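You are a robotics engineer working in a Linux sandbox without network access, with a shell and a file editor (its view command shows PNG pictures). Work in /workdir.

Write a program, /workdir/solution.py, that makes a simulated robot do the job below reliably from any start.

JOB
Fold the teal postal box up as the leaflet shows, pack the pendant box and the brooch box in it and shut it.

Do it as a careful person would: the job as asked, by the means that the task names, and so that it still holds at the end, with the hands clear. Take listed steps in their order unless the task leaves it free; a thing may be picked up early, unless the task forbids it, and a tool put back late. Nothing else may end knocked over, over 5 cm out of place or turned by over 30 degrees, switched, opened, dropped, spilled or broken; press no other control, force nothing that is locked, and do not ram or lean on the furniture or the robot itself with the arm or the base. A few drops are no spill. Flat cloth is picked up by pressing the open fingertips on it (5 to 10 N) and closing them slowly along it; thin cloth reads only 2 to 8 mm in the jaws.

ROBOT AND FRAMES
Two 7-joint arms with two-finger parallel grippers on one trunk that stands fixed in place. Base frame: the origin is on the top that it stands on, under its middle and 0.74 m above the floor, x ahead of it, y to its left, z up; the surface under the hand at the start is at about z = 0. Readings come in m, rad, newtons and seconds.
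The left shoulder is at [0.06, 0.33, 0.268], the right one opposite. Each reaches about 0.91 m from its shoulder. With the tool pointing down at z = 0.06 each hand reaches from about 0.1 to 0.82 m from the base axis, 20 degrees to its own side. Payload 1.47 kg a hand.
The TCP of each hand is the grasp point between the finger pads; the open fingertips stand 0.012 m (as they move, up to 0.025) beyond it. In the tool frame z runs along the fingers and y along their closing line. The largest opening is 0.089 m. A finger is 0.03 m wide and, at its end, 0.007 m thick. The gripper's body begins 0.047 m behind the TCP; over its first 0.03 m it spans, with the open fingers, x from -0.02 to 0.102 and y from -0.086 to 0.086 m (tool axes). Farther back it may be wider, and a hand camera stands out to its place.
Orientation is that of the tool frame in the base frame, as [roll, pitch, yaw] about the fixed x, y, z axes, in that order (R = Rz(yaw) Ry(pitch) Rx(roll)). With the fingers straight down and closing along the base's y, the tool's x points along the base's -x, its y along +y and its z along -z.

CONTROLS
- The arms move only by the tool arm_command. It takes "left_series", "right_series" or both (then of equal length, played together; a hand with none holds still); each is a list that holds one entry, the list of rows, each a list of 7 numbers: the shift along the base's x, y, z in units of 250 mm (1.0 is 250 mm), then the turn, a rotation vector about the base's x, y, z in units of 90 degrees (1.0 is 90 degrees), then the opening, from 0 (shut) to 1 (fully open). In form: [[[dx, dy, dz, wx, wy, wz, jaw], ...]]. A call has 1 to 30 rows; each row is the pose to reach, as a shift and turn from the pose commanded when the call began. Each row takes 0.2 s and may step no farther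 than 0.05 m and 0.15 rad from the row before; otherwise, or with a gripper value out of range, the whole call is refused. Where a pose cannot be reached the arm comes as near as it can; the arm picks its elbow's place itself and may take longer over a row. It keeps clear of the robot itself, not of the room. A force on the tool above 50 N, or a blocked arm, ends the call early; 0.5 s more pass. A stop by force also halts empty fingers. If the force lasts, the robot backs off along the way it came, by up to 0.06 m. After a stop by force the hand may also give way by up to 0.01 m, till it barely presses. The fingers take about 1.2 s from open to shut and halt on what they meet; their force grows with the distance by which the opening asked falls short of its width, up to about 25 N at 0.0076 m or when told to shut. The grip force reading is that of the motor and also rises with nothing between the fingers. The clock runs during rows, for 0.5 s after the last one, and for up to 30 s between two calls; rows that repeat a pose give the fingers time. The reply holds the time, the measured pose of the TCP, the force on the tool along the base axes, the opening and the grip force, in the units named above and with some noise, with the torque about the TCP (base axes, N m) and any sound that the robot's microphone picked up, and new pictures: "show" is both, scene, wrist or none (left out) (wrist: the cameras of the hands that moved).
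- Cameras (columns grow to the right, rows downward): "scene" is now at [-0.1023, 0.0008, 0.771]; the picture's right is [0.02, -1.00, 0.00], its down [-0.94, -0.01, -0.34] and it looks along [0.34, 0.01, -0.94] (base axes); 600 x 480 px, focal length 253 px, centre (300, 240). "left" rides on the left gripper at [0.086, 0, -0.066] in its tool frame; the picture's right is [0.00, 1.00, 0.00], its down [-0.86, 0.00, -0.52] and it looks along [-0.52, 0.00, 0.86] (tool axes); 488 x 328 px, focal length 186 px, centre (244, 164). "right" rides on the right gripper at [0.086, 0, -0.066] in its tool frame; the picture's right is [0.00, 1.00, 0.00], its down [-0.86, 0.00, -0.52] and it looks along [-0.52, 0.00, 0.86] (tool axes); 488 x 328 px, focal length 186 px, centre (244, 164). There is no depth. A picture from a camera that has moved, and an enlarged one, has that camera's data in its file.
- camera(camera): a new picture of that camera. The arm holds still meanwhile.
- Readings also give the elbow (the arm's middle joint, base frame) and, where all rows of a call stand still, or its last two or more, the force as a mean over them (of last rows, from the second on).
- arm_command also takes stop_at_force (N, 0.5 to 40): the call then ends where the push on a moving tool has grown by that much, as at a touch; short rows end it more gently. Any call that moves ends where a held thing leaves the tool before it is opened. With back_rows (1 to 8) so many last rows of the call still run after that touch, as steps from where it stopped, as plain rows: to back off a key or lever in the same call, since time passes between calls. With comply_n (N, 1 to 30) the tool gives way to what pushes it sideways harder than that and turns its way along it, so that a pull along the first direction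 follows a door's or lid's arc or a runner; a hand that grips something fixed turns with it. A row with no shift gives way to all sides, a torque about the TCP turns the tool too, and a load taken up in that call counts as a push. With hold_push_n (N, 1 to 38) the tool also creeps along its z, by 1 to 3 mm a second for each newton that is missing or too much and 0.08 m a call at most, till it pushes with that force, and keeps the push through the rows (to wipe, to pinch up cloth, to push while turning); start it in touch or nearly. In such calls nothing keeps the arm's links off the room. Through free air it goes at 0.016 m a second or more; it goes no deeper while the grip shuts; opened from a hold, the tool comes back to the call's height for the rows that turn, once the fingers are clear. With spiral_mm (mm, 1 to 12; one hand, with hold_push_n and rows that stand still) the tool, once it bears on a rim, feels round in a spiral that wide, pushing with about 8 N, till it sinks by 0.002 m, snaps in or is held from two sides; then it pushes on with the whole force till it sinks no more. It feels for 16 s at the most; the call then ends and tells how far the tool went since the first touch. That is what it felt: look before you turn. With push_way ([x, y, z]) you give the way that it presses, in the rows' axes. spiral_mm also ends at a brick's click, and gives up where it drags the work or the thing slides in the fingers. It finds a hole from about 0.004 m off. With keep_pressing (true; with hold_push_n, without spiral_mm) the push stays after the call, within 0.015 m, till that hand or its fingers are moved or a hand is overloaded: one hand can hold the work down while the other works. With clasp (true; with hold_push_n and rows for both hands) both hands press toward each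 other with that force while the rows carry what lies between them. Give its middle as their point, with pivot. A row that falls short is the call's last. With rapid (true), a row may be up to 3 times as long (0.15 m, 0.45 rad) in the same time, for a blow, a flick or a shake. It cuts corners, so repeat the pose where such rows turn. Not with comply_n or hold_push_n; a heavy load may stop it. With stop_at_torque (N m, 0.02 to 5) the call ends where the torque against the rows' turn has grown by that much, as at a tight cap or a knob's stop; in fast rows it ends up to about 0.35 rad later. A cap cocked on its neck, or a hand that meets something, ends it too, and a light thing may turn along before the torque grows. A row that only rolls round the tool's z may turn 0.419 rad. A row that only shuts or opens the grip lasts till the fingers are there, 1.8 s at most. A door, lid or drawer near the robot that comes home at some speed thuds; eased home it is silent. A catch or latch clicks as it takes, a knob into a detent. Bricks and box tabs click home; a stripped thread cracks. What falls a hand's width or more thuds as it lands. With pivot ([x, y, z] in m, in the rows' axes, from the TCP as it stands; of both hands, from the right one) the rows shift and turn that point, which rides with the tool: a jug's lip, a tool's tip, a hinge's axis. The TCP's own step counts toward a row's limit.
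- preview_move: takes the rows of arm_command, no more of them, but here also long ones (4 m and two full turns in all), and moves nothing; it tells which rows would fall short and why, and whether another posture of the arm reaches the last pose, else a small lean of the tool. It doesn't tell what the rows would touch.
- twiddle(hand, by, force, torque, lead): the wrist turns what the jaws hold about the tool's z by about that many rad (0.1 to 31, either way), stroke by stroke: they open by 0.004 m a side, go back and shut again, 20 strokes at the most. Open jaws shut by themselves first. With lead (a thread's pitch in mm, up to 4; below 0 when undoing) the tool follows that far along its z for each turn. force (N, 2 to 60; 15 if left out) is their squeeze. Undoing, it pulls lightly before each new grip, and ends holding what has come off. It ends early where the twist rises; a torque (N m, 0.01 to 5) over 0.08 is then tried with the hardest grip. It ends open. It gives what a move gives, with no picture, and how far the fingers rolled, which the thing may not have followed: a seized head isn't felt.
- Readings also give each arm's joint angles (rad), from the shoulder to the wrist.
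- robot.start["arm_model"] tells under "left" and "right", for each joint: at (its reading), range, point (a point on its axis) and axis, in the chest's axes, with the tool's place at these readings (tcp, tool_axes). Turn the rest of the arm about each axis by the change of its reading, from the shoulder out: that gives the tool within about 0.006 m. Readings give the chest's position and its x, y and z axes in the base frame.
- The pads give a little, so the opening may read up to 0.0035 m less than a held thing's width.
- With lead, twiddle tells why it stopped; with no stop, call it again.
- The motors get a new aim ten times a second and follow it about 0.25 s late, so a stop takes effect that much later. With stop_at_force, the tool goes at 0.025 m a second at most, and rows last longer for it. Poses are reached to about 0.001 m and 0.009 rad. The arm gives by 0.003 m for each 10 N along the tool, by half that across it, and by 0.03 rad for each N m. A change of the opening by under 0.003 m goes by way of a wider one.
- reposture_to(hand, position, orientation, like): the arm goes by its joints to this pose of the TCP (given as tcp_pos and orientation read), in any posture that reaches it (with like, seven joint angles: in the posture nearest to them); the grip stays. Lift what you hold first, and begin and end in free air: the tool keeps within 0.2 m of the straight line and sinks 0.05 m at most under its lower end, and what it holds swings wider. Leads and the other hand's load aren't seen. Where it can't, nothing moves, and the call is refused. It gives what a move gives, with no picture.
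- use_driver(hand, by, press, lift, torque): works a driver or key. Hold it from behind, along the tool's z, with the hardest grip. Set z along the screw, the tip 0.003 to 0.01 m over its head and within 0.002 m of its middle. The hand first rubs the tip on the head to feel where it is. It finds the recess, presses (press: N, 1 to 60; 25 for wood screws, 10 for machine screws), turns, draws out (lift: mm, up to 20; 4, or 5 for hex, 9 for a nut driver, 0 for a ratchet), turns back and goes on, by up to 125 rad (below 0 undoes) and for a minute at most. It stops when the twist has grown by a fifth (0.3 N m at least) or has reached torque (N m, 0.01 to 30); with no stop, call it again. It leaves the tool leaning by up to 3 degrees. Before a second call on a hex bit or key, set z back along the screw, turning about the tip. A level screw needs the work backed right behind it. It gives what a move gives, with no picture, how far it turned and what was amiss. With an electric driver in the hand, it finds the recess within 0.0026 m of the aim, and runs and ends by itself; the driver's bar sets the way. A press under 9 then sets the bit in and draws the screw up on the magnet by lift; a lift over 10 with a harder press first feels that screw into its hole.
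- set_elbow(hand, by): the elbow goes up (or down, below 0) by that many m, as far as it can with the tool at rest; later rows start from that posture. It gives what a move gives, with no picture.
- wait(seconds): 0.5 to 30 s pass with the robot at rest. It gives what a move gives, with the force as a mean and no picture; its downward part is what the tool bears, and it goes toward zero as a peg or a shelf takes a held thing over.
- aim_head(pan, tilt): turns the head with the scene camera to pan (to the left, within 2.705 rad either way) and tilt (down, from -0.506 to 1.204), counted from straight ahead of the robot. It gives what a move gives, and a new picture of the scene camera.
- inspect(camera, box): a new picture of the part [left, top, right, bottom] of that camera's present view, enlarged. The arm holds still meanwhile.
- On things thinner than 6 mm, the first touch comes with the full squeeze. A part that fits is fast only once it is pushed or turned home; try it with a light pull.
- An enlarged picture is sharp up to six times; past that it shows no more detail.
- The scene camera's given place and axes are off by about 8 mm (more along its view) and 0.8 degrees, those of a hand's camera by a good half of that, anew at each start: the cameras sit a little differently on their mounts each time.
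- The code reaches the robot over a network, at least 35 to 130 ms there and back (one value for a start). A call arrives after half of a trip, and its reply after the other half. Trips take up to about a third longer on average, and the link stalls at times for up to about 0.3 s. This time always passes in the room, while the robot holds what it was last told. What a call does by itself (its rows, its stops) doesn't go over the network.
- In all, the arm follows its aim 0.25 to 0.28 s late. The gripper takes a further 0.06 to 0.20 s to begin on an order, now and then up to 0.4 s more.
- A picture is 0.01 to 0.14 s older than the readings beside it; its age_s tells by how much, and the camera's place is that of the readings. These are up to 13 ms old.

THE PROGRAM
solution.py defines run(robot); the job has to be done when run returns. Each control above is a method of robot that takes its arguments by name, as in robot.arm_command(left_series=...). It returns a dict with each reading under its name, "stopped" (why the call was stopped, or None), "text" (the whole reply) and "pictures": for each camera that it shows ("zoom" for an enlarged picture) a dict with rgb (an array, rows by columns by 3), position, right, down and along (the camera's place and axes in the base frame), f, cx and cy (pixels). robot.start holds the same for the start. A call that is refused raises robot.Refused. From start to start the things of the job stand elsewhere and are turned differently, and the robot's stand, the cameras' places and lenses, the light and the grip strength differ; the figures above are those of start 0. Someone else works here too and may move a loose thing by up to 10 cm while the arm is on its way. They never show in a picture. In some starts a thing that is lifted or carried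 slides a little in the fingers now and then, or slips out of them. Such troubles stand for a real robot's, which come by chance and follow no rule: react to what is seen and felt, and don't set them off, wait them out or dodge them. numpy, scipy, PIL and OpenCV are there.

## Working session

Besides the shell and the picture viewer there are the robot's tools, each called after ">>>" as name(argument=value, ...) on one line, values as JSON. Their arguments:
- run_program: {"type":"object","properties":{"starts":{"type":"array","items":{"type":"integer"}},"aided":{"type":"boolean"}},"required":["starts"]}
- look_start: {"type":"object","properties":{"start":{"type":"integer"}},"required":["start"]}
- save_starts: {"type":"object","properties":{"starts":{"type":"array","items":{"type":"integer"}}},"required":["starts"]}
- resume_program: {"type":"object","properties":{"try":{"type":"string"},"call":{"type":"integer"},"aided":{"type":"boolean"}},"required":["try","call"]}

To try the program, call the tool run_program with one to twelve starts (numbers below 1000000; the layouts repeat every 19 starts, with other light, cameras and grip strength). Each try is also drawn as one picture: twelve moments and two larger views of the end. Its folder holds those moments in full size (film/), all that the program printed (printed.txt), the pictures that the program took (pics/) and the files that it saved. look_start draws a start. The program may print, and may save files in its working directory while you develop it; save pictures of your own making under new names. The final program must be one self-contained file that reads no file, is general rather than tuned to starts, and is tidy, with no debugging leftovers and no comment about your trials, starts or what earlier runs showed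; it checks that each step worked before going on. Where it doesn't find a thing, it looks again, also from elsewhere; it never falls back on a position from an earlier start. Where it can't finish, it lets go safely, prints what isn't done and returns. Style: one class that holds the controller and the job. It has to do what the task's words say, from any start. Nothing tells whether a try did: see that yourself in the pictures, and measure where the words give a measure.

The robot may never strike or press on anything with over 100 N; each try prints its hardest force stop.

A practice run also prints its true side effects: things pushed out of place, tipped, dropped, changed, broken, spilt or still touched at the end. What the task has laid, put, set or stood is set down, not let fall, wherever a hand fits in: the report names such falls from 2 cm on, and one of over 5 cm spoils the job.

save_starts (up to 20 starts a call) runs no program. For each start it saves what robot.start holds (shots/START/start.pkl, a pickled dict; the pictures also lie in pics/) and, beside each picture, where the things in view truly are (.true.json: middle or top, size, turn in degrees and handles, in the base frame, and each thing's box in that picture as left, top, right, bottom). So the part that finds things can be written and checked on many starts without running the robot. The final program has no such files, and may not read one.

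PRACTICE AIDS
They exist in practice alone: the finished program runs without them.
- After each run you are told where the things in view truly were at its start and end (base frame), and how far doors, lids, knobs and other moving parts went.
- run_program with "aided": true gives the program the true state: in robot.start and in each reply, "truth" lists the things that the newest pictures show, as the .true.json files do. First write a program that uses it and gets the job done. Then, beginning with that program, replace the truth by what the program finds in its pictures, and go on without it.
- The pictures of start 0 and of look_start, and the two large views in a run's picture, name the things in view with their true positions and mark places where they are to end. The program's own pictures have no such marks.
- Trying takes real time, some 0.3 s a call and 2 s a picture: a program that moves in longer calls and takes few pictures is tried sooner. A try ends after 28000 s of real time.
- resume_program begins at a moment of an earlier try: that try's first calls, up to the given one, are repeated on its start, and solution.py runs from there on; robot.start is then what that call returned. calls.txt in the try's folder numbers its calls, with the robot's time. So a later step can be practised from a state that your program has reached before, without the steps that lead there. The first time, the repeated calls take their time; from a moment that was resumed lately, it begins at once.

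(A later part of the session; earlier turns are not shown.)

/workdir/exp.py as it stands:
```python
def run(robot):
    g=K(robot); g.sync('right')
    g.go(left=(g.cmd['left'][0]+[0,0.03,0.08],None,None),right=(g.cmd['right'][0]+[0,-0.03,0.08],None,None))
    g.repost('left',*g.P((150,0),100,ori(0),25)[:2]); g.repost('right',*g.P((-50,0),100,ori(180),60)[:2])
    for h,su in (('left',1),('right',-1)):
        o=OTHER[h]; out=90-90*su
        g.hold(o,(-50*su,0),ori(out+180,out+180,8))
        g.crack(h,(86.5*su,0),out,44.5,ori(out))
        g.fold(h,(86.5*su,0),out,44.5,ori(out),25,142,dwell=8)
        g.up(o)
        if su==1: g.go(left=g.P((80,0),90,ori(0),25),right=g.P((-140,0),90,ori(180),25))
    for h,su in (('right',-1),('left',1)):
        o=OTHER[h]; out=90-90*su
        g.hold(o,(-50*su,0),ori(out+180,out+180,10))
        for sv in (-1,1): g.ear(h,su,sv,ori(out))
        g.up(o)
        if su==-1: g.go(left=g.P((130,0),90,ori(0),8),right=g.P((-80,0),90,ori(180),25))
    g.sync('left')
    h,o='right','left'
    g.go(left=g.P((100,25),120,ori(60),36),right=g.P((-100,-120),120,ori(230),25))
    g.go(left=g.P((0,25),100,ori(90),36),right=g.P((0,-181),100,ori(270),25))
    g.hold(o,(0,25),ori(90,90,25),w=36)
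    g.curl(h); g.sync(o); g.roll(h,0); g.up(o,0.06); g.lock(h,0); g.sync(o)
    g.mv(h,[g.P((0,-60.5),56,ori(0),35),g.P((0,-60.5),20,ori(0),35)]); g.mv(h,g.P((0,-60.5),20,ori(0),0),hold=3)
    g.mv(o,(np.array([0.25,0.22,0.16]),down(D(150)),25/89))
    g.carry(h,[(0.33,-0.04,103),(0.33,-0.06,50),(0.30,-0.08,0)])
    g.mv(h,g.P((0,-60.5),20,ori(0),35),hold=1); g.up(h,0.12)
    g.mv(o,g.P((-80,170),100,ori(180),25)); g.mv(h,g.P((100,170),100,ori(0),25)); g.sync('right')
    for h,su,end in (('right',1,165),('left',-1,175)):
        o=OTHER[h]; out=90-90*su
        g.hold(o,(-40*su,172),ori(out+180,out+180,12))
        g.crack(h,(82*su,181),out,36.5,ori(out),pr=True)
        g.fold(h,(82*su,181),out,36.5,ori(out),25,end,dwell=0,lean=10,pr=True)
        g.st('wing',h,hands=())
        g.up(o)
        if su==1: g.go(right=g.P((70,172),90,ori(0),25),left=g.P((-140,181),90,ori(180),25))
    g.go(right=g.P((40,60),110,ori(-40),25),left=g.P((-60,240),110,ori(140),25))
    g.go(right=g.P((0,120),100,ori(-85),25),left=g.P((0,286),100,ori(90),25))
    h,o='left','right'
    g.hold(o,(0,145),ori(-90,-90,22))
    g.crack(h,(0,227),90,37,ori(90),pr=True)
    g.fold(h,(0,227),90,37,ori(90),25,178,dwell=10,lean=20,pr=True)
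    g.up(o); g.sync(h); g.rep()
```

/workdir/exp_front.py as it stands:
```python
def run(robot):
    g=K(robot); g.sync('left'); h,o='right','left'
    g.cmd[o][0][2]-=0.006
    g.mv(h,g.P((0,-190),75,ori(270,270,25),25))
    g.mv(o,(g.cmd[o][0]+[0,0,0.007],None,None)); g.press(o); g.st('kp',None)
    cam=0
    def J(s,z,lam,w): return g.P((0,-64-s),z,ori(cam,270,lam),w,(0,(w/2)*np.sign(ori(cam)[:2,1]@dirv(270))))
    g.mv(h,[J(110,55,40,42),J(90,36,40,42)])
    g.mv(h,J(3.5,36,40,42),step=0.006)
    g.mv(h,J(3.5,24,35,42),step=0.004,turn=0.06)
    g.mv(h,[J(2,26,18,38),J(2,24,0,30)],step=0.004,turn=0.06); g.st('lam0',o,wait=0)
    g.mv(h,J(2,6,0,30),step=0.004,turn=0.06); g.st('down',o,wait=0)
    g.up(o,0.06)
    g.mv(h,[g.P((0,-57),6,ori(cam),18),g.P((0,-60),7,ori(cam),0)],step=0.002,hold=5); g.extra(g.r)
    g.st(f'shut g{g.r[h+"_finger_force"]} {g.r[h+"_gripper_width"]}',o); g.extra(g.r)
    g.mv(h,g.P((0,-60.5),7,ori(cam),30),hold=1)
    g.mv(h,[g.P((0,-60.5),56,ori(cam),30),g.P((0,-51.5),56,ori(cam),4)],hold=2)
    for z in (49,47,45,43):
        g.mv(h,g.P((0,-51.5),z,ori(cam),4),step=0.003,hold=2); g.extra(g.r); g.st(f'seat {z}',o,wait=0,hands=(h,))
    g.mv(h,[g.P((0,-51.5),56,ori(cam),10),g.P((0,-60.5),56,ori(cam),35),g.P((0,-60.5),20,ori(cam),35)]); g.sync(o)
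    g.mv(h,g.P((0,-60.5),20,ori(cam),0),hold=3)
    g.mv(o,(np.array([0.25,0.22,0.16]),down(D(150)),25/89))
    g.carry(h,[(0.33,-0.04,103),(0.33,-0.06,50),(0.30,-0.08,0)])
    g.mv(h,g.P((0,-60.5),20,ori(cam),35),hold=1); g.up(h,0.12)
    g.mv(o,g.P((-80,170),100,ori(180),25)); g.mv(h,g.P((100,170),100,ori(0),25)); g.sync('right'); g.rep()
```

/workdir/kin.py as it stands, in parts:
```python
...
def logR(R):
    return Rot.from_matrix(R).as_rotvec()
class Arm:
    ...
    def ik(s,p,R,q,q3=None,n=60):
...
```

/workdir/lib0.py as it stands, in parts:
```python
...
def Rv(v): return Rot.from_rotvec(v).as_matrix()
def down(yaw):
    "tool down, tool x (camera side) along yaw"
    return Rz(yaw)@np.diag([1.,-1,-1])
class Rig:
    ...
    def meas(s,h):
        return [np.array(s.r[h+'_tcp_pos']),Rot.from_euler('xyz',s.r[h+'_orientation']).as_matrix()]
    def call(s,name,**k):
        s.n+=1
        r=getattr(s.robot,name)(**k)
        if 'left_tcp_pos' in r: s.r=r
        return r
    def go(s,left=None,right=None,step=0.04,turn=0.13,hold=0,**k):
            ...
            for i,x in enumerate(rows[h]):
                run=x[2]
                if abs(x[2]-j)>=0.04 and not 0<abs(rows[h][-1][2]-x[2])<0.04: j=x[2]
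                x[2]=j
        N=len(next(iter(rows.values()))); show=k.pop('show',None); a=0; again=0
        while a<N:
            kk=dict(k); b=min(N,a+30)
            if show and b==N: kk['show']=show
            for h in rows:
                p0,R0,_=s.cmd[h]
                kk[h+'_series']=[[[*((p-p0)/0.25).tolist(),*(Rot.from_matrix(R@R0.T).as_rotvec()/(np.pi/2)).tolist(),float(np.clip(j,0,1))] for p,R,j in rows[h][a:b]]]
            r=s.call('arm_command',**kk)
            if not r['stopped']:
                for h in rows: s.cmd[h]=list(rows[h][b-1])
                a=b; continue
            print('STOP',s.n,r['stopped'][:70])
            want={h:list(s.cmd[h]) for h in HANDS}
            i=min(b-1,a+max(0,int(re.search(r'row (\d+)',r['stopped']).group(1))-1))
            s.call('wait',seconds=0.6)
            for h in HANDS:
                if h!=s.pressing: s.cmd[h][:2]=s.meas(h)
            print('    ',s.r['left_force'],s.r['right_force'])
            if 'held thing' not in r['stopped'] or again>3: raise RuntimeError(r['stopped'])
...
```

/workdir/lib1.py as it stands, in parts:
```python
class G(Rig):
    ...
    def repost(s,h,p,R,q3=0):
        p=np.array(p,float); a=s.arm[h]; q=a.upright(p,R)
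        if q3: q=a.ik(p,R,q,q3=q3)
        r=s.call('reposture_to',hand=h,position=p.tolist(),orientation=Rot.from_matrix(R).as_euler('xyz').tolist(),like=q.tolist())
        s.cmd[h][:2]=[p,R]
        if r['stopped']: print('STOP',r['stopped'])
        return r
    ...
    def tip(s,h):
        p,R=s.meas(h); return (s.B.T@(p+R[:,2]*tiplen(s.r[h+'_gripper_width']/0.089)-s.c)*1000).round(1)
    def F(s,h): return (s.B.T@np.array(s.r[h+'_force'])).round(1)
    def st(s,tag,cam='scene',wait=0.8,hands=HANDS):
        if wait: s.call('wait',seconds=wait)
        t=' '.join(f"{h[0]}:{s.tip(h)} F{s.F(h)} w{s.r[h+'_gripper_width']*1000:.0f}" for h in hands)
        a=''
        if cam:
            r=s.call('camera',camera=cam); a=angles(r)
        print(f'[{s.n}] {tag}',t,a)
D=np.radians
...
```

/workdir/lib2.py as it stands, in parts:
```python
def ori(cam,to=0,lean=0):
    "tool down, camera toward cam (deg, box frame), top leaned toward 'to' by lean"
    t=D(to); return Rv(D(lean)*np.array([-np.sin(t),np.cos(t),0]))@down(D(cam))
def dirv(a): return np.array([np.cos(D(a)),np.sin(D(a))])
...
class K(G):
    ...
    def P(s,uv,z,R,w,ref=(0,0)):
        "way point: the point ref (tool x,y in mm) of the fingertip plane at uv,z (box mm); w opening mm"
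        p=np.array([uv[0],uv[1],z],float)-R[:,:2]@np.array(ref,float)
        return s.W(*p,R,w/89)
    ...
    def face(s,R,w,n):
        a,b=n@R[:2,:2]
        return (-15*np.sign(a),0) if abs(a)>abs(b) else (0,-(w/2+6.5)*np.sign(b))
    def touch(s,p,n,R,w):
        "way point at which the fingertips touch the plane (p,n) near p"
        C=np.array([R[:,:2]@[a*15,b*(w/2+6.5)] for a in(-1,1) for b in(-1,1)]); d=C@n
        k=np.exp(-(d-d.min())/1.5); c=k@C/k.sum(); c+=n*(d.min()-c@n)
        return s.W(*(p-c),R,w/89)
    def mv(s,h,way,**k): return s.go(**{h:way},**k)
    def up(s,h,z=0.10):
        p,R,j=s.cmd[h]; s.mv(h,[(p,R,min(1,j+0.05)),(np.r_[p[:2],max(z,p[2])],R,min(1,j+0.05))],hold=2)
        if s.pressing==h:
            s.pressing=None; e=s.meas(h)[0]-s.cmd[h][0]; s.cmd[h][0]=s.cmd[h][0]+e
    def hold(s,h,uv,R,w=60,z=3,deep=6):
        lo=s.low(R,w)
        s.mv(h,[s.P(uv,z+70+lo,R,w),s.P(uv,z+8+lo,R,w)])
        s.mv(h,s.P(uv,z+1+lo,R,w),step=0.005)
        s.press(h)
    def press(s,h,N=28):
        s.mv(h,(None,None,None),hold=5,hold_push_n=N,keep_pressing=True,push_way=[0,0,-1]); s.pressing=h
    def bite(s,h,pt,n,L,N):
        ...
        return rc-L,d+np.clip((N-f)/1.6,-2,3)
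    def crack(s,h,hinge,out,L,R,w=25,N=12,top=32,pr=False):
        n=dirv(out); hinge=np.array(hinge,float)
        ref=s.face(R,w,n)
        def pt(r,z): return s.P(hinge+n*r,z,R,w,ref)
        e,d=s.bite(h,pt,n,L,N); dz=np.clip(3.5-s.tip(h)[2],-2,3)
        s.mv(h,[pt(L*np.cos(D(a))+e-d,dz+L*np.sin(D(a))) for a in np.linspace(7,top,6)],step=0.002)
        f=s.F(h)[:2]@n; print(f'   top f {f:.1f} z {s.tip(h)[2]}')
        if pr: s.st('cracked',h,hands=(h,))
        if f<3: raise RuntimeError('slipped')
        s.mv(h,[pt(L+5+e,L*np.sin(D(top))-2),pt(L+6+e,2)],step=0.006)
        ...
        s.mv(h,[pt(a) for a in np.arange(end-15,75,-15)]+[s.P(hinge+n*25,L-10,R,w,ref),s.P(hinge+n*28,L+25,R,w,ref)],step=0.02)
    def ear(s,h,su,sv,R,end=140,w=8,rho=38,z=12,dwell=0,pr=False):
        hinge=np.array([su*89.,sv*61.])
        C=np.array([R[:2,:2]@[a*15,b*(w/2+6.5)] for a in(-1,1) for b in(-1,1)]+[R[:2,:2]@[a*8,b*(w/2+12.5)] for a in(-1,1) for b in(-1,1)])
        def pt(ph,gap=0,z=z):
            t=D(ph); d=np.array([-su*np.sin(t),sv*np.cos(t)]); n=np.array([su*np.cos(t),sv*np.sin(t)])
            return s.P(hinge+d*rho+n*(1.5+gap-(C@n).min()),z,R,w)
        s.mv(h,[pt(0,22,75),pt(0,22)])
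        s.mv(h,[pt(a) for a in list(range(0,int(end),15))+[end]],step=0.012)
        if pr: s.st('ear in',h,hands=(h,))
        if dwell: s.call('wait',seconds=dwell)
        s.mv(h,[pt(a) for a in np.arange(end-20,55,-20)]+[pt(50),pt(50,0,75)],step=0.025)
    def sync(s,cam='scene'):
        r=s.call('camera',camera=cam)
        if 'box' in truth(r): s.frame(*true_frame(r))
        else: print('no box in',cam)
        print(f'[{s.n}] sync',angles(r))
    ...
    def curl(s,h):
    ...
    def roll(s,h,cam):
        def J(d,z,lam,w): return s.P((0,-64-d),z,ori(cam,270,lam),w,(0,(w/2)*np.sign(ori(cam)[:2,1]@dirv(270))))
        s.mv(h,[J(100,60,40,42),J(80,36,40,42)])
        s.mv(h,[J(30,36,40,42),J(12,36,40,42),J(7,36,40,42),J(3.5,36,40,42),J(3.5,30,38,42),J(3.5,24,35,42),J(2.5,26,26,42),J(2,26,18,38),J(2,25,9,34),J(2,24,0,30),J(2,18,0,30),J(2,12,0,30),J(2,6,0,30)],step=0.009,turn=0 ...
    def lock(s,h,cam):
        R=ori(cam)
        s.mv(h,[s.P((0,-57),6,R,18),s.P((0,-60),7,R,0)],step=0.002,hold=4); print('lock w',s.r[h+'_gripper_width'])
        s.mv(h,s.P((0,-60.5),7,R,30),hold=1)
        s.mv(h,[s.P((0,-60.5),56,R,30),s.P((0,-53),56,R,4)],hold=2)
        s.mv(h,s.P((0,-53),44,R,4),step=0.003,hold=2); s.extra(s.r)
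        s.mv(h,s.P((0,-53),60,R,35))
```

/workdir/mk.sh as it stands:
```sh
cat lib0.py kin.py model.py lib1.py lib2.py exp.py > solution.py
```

View /workdir/runs/023_start18/film.png

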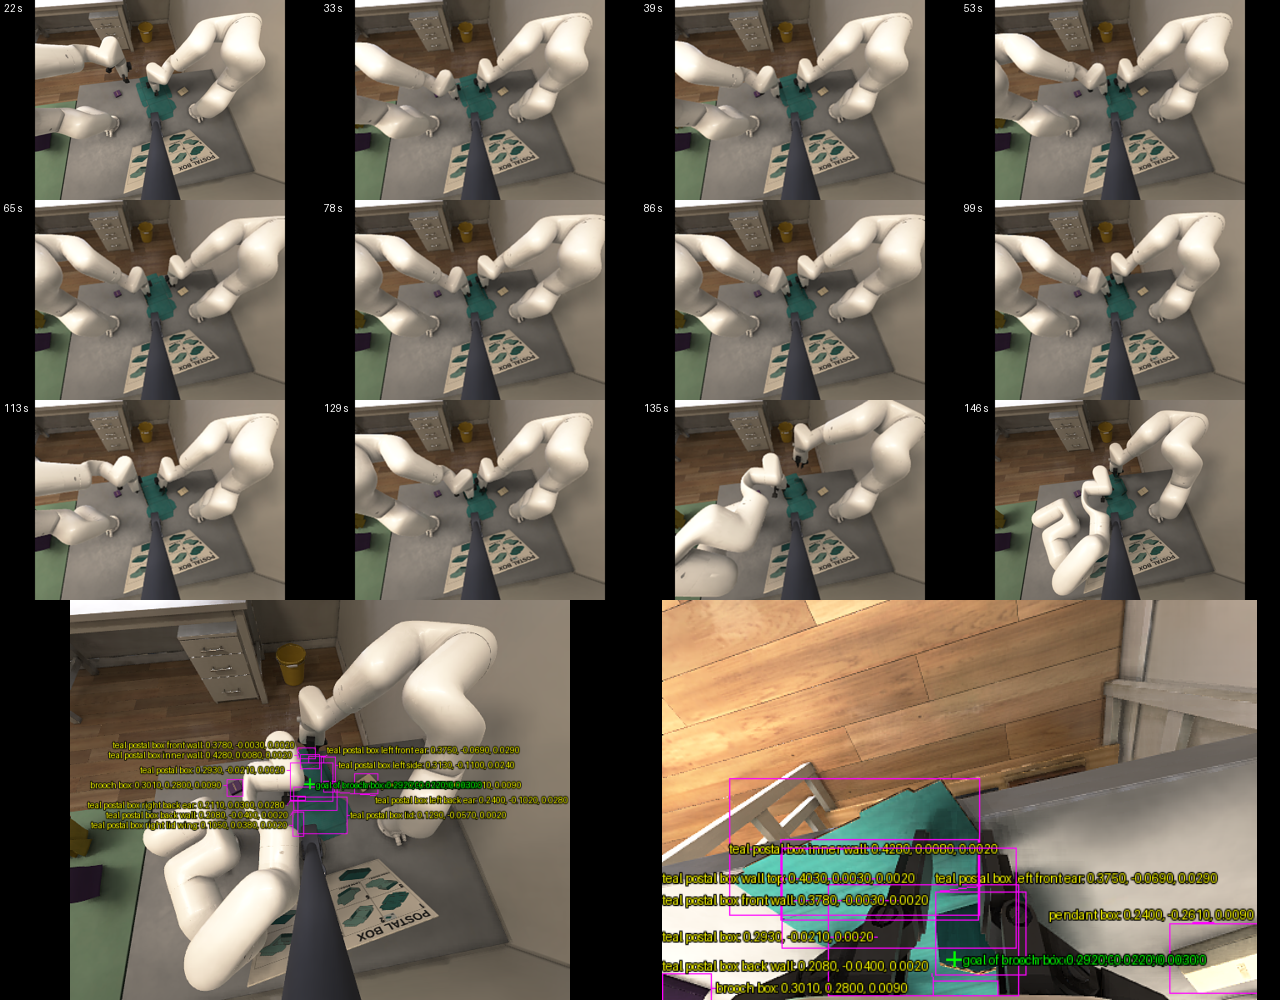

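```bash
cd /workdir && python3 - <<'EOF'
s=open('exp_all.py').read()
a=s.index("    g=K(robot)"); b=s.index("    h,o='right','left'")
s=s[:a]+"    g=K(robot); g.sync('left')\n"+s[b:]
s=s.replace("""    g.go(left=g.P((100,25),120,ori(60),36),right=g.P((-100,-120),120,ori(230),25))
""","""    g.go(left=g.P((150,25),140,ori(0),36),right=g.P((-130,-120),140,ori(230),25))
    g.repost('left',*g.P((100,25),140,ori(90),36)[:2])
""")
s=s.replace("g.mv(o,(np.array([0.25,0.22,0.16]),down(D(150)),25/89))","g.up(o,0.14); g.mv(o,(np.array([0.27,0.18,0.16]),down(D(190)),25/89))")
open('exp.py','w').write(s)
s=open('lib0.py').read()
s=s.replace("""                a=b; continue""","""                for h in rows:
                    if max(abs(x) for x in r[h+'_joint angles'][::2])>3.03: raise RuntimeError(f'{h} at limit {r[h+"_joint angles"]}')
                a=b; continue""")
open('lib0.py','w').write(s)
EOF
sh mk.sh
```

```text
(no output)
```

>>> resume_program(try="023_start18", call=59, aided=true)

```text
start 18: the program crashed; ended at 271 s after 78 calls; force stops 0; side effects: none; picture: runs/024_start18/film.png
truly, at the start (base frame, m): teal postal box middle [0.188, -0.045, 0.002], turned 101.0 degrees; pendant box middle [0.24, -0.261, 0.009], turned -153.0 degrees; teal postal box inside top [0.186, -0.045, 0.003], turned 101.0 degrees; brooch box middle [0.301, 0.28, 0.009], turned 22.0 degrees; teal postal box left front ear middle [0.297, -0.135, 0.002], turned to -0.0 degrees (shut 90.0, open 0.0); teal postal box inner wall middle [0.324, -0.018, 0.002], turned to -0.0 degrees (shut 90.0, open 0.0); teal postal box right front ear middle [0.255, 0.079, 0.002], turned to -0.0 degrees (shut 90.0, open 0.0); teal postal box wall top middle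 [0.299, -0.023, 0.002], turned to -0.0 degrees (shut 90.0, open 0.0); teal postal box front wall middle [0.273, -0.028, 0.002], turned to -0.0 degrees (shut 90.0, open 0.0); teal postal box left side middle [0.209, -0.152, 0.002], turned to 0.0 degrees (shut 90.0, open 0.0); teal postal box right side middle [0.167, 0.062, 0.002], turned to 0.0 degrees (shut 90.0, open 0.0); teal postal box left back ear middle [0.125, -0.169, 0.002], turned to 0.0 degrees (shut 90.0, open 0.0); teal postal box back wall middle [0.103, -0.062, 0.002], turned to -0.0 degrees (shut 90.0, open 0.0); teal postal box right back ear middle [0.082, 0.045, 0.002], turned to 0.0 degrees (shut 90.0, open 0.0)
truly, at the end (base frame, m): teal postal box middle [0.304, -0.08, 0.002], turned 0.0 degrees; pendant box middle [0.24, -0.261, 0.009], turned -153.0 degrees; teal postal box inside top [0.304, -0.078, 0.003], turned 0.0 degrees; brooch box middle [0.301, 0.28, 0.009], turned 22.0 degrees; teal postal box left back ear middle [0.242, -0.01, 0.024], turned to 69.8 degrees (shut 90.0, open 0.0); teal postal box back wall middle [0.305, 0.007, 0.002], turned to -0.0 degrees (shut 90.0, open 0.0); teal postal box lid flap middle [0.305, 0.165, 0.002], turned to 0.3 degrees (shut 90.0, open 0.0); teal postal box right back ear middle [0.368, -0.011, 0.024], turned to 69.2 degrees (shut 90.0, open 0.0); teal postal box lid middle [0.305, 0.088, 0.002], turned to 0.1 degrees (shut 90.0, open 0.0); teal postal box right lid wing middle [0.388, 0.091, 0.018], turned to 88.6 degrees (shut 90.0, open 0.0); teal postal box left lid wing middle [0.207, 0.091, 0.005], turned to 12.4 degrees (shut 90.0, open 0.0); teal postal box left side middle [0.218, -0.08, 0.024], turned to 88.9 degrees (shut 90.0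, open 0.0); teal postal box right side middle [0.391, -0.08, 0.024], turned to 89.0 degrees (shut 90.0, open 0.0); teal postal box wall top middle [0.304, -0.141, 0.047], turned to 81.5 degrees (shut 90.0, open 0.0); teal postal box inner wall middle [0.304, -0.137, 0.025], turned to 97.5 degrees (shut 90.0, open 0.0)
truly, parts that move: teal postal box left front ear turns from 90 (shut) to 0 (open) degrees: -0 at the start, -6.3 to 143.4 on the way, 89.6 at the end; teal postal box inner wall turns from 90 (shut) to 0 (open) degrees: -0 at the start, -0 to 108.4 on the way, 97.5 at the end; teal postal box right front ear turns from 90 (shut) to 0 (open) degrees: -0 at the start, -7.7 to 141.9 on the way, 89.6 at the end; teal postal box wall top turns from 90 (shut) to 0 (open) degrees: -0 at the start, -0 to 97.7 on the way, 81.5 at the end; teal postal box front wall turns from 90 (shut) to 0 (open) degrees: -0 at the start, -0 to 90.2 on the way, 89.4 at the end; teal postal box left side turns from 90 (shut) to 0 (open) degrees: 0 at the start, 0 to 137.5 on the way, 88.9 at the end; teal postal box right side turns from 90 (shut) to 0 (open) degrees: 0 at the start, 0 to 138.1 on the way, 89 at the end; teal postal box left back ear turns from 90 (shut) to 0 (open) degrees: 0 at the start, -6.3 to 140 on the way, 69.8 at the end
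[1] sync lbe=70, lfe=72, ls=79, rbe=70, rfe=71, rs=79 | 292 -21 2 y102 t0
   bite edge 1.5 f 7.5 z 5.9
   curl [-1.4 -2.8  0.1]
[15] sync fw=31, iw=2, ls=77, rs=77, wt=42 | 292 -24 1 y102 t0
STOP 17 stopped in row 22 (right hand): the held thing left the tool; the comm
     [-3.8, 5.6, 29.3] [-0.3, -0.1, 0.7]
STOP 19 stopped in row 2 (right hand): the held thing left the tool; the comma
     [-3.5, 5.9, 28.0] [-2.1, 0.3, 2.0]
lock w 0.0093
   ! heard: click, click
[29] sync fw=89, iw=98, lfe=90, ls=89, rfe=90, rs=89, wt=81 | 292 -24 2 y102 t0
[39] sync  | 301 -81 2 y0 t0
   bite edge 0.1 f 11.0 z 4.1
   top f 10.9 z 20.4
[49] cracked r:[128.2 178.2  20.6] F[ 9.9 -1.6  2.2] w24 rwing=33 | 299 -82 2 y-1 t0
[53] folded r:[ 69.3 179.6   8. ] F[1.7 1.  2.1] w24 rwing=165 | 299 -82 2 y-1 t0
[56] wing  rwing=89 | 299 -82 2 y-1 t0
   bite edge -0.1 f 11.3 z 0.7
   top f 9.3 z 20.4
[68] cracked l:[-122.2  183.5   20.5] F[-8.4  0.9  0.3] w25 lwing=33 | 305 -79 2 y-1 t0
[72] folded l:[-46.5 179.    7.2] F[ 0.2 -0.4 -0.3] w25 lwing=12 | 305 -79 2 y-1 t0
[75] wing   | 305 -79 2 y-1 t0
Traceback (most recent call last):
  File "solution.py", line 307, in run
    g.go(right=g.P((0,120),100,ori(-85),25),left=g.P((0,286),100,ori(90),25))
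    ~~~~^^^^^^^^^^^^^^^^^^^^^^^^^^^^^^^^^^^^^^^^^^^^^^^^^^^^^^^^^^^^^^^^^^^^^
  File "solution.py", line 56, in go
    if max(abs(x) for x in r[h+'_joint angles'][::2])>3.03: raise RuntimeError(f'{h} at limit {r[h+"_joint angles"]}')
                                                            ^^^^^^^^^^^^^^^^^^^^^^^^^^^^^^^^^^^^^^^^^^^^^^^^^^^^^^^^^^
RuntimeError: left at limit [2.061, -2.025, -1.094, 2.71, -1.333, 2.176, -3.067]
```

```bash
cd /workdir && python3 - <<'EOF'
s=open('lib2.py').read()
s=s.replace("push_way=[0,0,-1]); s.pressing=h","push_way=[0,0,-1]); s.pressing=h; s.pin=s.meas(h)[0]\n    def follow(s):\n        p=s.meas(s.pressing)[0]; s.c[:2]+=(p-s.pin)[:2]; s.pin=p")
s=s.replace("        if s.pressing==h:\n","        if s.pressing==h:\n",1)
s=s.replace("    def up(s,h,z=0.10):\n","    def up(s,h,z=0.10):\n        if s.pressing==h: s.follow()\n")
a=s.index("    def crack("); b=s.index("    def ear(")
s=s[:a]+'''    def crack(s,h,hinge,out,L,R,w=25,N=12,top=38,pr=False):
        n=dirv(out); hinge=np.array(hinge,float)
        ref=s.face(R,w,n)
        def pt(r,z): return s.P(hinge+n*r,z,R,w,ref)
        e,d=s.bite(h,pt,n,L,N); dz=np.clip(3.5-s.tip(h)[2],-2,3)
        s.mv(h,[pt(L*np.cos(a)+e-d,dz+L*np.sin(a)) for a in D(np.linspace(7,top,7))],step=0.002)
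        f=s.F(h)[:2]@n; print(f'   top f {f:.1f} z {s.tip(h)[2]}')
        if f<3: raise RuntimeError('slipped')
        s.mv(h,[pt(L+5+e,L*np.sin(D(top))-2),pt(L+5+e,1.5)],step=0.006)
        t0=s.tip(h)[:2]@n; f0=s.F(h)[:2]@n
        for r in (L+e-4,L+e-7,L+e-10,L+e-13):
            s.mv(h,pt(r,1.5),step=0.003,hold=1)
            if s.F(h)[:2]@n-f0>2: break
        else: raise RuntimeError('no edge')
        e2=L+5+e+s.tip(h)[:2]@n-t0-L*np.cos(D(16))
        print(f'   regrab e {e2:.1f} f {s.F(h)[:2]@n:.1f} holder shift {(s.B.T@(s.meas(s.pressing)[0]-s.pin))[:2]@n*1000:.1f}')
        return e2
    def fold(s,h,hinge,out,L,R,w,end,dwell=0,rho=None,lean=0,pr=False):
        n=dirv(out); rho=rho or L-12; e=s.crack(h,hinge,out,L,R,w); hinge=np.array(hinge,float)+n*e
        ref=s.face(R,w,n)
        def pt(th):
            t=D(th)
            if th<=90: return s.P(hinge+n*(L*np.cos(t)+1.5*np.sin(t)-np.interp(th,(20,60),(2.5,0))),L*np.sin(t)-np.interp(th,(50,90),(L*0.24,L-rho)),R,w,ref)
            return s.touch(np.r_[hinge+n*(rho*np.cos(t)+1.5*np.sin(t)),1.5+rho*np.sin(t)-1.5*np.cos(t)],np.r_[n*np.sin(t),-np.cos(t)],Rv(D(lean*min(1,(th-90)/30))*np.array([-n[1],n[0],0]))@R,w)
        s.mv(h,[pt(a) for a in list(range(20,int(end),10))+[end]],step=0.01)
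        if pr: s.st('folded',h,hands=(h,))
        if dwell: s.call('wait',seconds=dwell)
        s.mv(h,[pt(a) for a in np.arange(end-15,75,-15)]+[s.P(hinge+n*25,L-10,R,w,ref),s.P(hinge+n*28,L+25,R,w,ref)],step=0.02)
    def goto(s,h,way):
        p,R,j=way; a=s.arm[h]; q=np.array(s.r[h+'_joint angles']); p0,R0,_=s.cmd[h]; w=logR(R@R0.T); ok=True
        for t in np.linspace(0,1,16)[1:]:
            q=a.ik(p0+(p-p0)*t,Rv(w*t)@R0,q)
            ok&=bool(np.all((q>a.lim[:,0]+0.1)&(q<a.lim[:,1]-0.1)))
        if ok and abs(q[2])<0.45: return s.mv(h,way)
        s.repost(h,p,R)
        if abs(j-s.cmd[h][2])>0.04: s.mv(h,way)
'''+s[b:]
s=s.replace("""J(2,26,18,38),J(2,25,9,34),J(2,24,0,30),J(2,18,0,30),J(2,12,0,30),J(2,6,0,30)],step=0.009,turn=0.085)""","""J(2,26,18,38),J(2,26,14,33)],step=0.009,turn=0.085)
        s.mv(h,[J(2,25,10,37),J(2,24,0,37),J(2,6,0,37)],step=0.005,turn=0.085)""")
s=s.replace("s.mv(h,[s.P((0,-57),6,R,18),s.P((0,-60),7,R,0)]","s.mv(h,[s.P((0,-52),6,R,28),s.P((0,-57),6,R,18),s.P((0,-60),7,R,0)]")
open('lib2.py','w').write(s)
s=open('exp.py').read()
s=s.replace("        g.crack(h,(82*su,181),out,36.5,ori(out),pr=True)\n","").replace("    g.crack(h,(0,227),90,37,ori(90),pr=True)\n","")
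a=s.index("    g.go(right=g.P((40,60)"); b=s.index("    h,o='left','right'\n    g.hold(o,(0,145)")
s=s[:a]+"""    g.go(right=g.P((70,40),130,ori(0),25),left=g.P((-30,250),130,ori(180),25))
    g.goto('left',g.P((0,286),130,ori(90),25)); g.goto('right',g.P((0,100),130,ori(-90),25)); g.sync('left')
"""+s[b:]
s=s.replace("g.curl(h); g.sync(o);","g.curl(h); g.follow(); print(g.c); g.sync(o); print(g.c); g.pin=g.meas(o)[0];").replace("((0,181)","((0,181)").replace("('left',-1,175)","('left',-1,170)")
open('exp.py','w').write(s)
EOF
sh mk.sh
```

```text
(no output)
```

>>> resume_program(try="023_start18", call=59, aided=true)

```text
start 18: the program crashed; ended at 223 s after 45 calls; force stops 0; side effects: postal lid is still touched; picture: runs/025_start18/film.png
truly, at the start (base frame, m): teal postal box middle [0.188, -0.045, 0.002], turned 101.0 degrees; pendant box middle [0.24, -0.261, 0.009], turned -153.0 degrees; teal postal box inside top [0.186, -0.045, 0.003], turned 101.0 degrees; brooch box middle [0.301, 0.28, 0.009], turned 22.0 degrees; teal postal box left front ear middle [0.297, -0.135, 0.002], turned to -0.0 degrees (shut 90.0, open 0.0); teal postal box inner wall middle [0.324, -0.018, 0.002], turned to -0.0 degrees (shut 90.0, open 0.0); teal postal box right front ear middle [0.255, 0.079, 0.002], turned to -0.0 degrees (shut 90.0, open 0.0); teal postal box wall top middle [0.299, -0.023, 0.002], turned to -0.0 degrees (shut 90.0, open 0.0); teal postal box front wall middle [0.273, -0.028, 0.002], turned to -0.0 degrees (shut 90.0, open 0.0); teal postal box left side middle [0.209, -0.152, 0.002], turned to 0.0 degrees (shut 90.0, open 0.0); teal postal box right side middle [0.167, 0.062, 0.002], turned to 0.0 degrees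 (shut 90.0, open 0.0); teal postal box left back ear middle [0.125, -0.169, 0.002], turned to 0.0 degrees (shut 90.0, open 0.0); teal postal box back wall middle [0.103, -0.062, 0.002], turned to -0.0 degrees (shut 90.0, open 0.0); teal postal box right back ear middle [0.082, 0.045, 0.002], turned to 0.0 degrees (shut 90.0, open 0.0)
truly, at the end (base frame, m): teal postal box middle [0.337, -0.087, 0.002], turned 85.0 degrees; pendant box middle [0.24, -0.261, 0.009], turned -153.0 degrees; teal postal box inside top [0.335, -0.087, 0.003], turned 85.0 degrees; brooch box middle [0.301, 0.28, 0.009], turned 22.0 degrees; teal postal box lid middle [0.169, -0.072, 0.001], turned to 0.1 degrees (shut 90.0, open 0.0); teal postal box left lid wing middle [0.157, -0.169, 0.002], turned to 0.3 degrees (shut 90.0, open 0.0); teal postal box lid flap middle [0.092, -0.064, 0.002], turned to 0.2 degrees (shut 90.0, open 0.0); teal postal box back wall middle [0.25, -0.079, 0.002], turned to -0.1 degrees (shut 90.0, open 0.0); teal postal box left back ear middle [0.261, -0.15, 0.03], turned to 69.7 degrees (shut 90.0, open 0.0); teal postal box right back ear middle [0.273, -0.013, 0.028], turned to 69.1 degrees (shut 90.0, open 0.0); teal postal box right lid wing middle [0.175, 0.027, 0.002], turned to 0.2 degrees (shut 90.0, open 0.0); teal postal box right side middle [0.345, 0.004, 0.024], turned to 78.0 degrees (shut 90.0, open 0.0); teal postal box left side middle [0.328, -0.18, 0.023], turned to 73.2 degrees (shut 90.0, open 0.0); teal postal box right front ear middle [0.412, -0.029, 0.029], turned to 71.7 degrees (shut 90.0, open 0.0); teal postal box left front ear middle [0.4, -0.16, 0.031], turned to 71.9 degrees (shut 90.0, open 0.0); teal postal box inner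 wall middle [0.424, -0.095, 0.056], turned to 27.3 degrees (shut 90.0, open 0.0)
truly, parts that move: teal postal box left front ear turns from 90 (shut) to 0 (open) degrees: -0 at the start, -0 to 96.9 on the way, 71.9 at the end; teal postal box inner wall turns from 90 (shut) to 0 (open) degrees: -0 at the start, -0 to 53.3 on the way, 27.3 at the end; teal postal box right front ear turns from 90 (shut) to 0 (open) degrees: -0 at the start, -0 to 96 on the way, 71.7 at the end; teal postal box wall top turns from 90 (shut) to 0 (open) degrees: -0 at the start, -0 to 97 on the way, 54.3 at the end; teal postal box front wall turns from 90 (shut) to 0 (open) degrees: -0 at the start, -0 to 90.6 on the way, 38.3 at the end; teal postal box left side turns from 90 (shut) to 0 (open) degrees: 0 at the start, 0 to 91.9 on the way, 73.2 at the end; teal postal box right side turns from 90 (shut) to 0 (open) degrees: 0 at the start, 0 to 91.7 on the way, 78 at the end; teal postal box left back ear turns from 90 (shut) to 0 (open) degrees: 0 at the start, 0 to 70.1 on the way, 69.7 at the end
[1] sync lbe=70, lfe=72, ls=79, rbe=70, rfe=71, rs=79 | 292 -21 2 y102 t0
   bite edge 1.4 f 7.9 z 6.1
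   curl [-1.7 -3.8  1. ]
[ 0.2922 -0.0228  0.    ]
[15] sync fw=19, wt=47 | 292 -23 1 y102 t0
[ 0.292  -0.0234  0.    ]
lock w 0.0335
STOP 21 stopped in row 2 (right hand): the held thing left the tool; the comma
     [-0.1, 0.0, -0.7] [-0.5, -1.3, 2.7]
[27] sync fw=49, iw=27, lfe=79, ls=81, rfe=80, rs=81, wt=54 | 321 -16 2 y102 t0
[37] sync fw=38, lfe=72, rfe=72, rs=78 | 336 -85 2 y85 t0
Traceback (most recent call last):
  File "solution.py", line 320, in run
    g.fold(h,(82*su,181),out,36.5,ori(out),25,end,dwell=0,lean=10,pr=True)
    ~~~~~~^^^^^^^^^^^^^^^^^^^^^^^^^^^^^^^^^^^^^^^^^^^^^^^^^^^^^^^^^^^^^^^^
  File "solution.py", line 233, in fold
    n=dirv(out); rho=rho or L-12; e=s.crack(h,hinge,out,L,R,w); hinge=np.array(hinge,float)+n*e
                                    ~~~~~~~^^^^^^^^^^^^^^^^^^^
  File "solution.py", line 219, in crack
    e,d=s.bite(h,pt,n,L,N); dz=np.clip(3.5-s.tip(h)[2],-2,3)
        ~~~~~~^^^^^^^^^^^^
  File "solution.py", line 210, in bite
    else: raise RuntimeError('no edge')
          ^^^^^^^^^^^^^^^^^^^^^^^^^^^^^
RuntimeError: no edge
```

```bash
cd /workdir; ls; wc -l lib0.py kin.py lib1.py lib2.py exp.py model.py
```

```text
dims.py
exp.py
exp_all.py
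exp_front.py
gv.py
kin.py
kin_test.py
lib0.py
lib1.py
lib2.py
mk.sh
model.py
mosaic.py
outline.py
pics
runs
shots
solution.py
start0
tile.py
topview.py
   91 lib0.py
   35 kin.py
   39 lib1.py
  137 lib2.py
   26 exp.py
    1 model.py
  329 total
```

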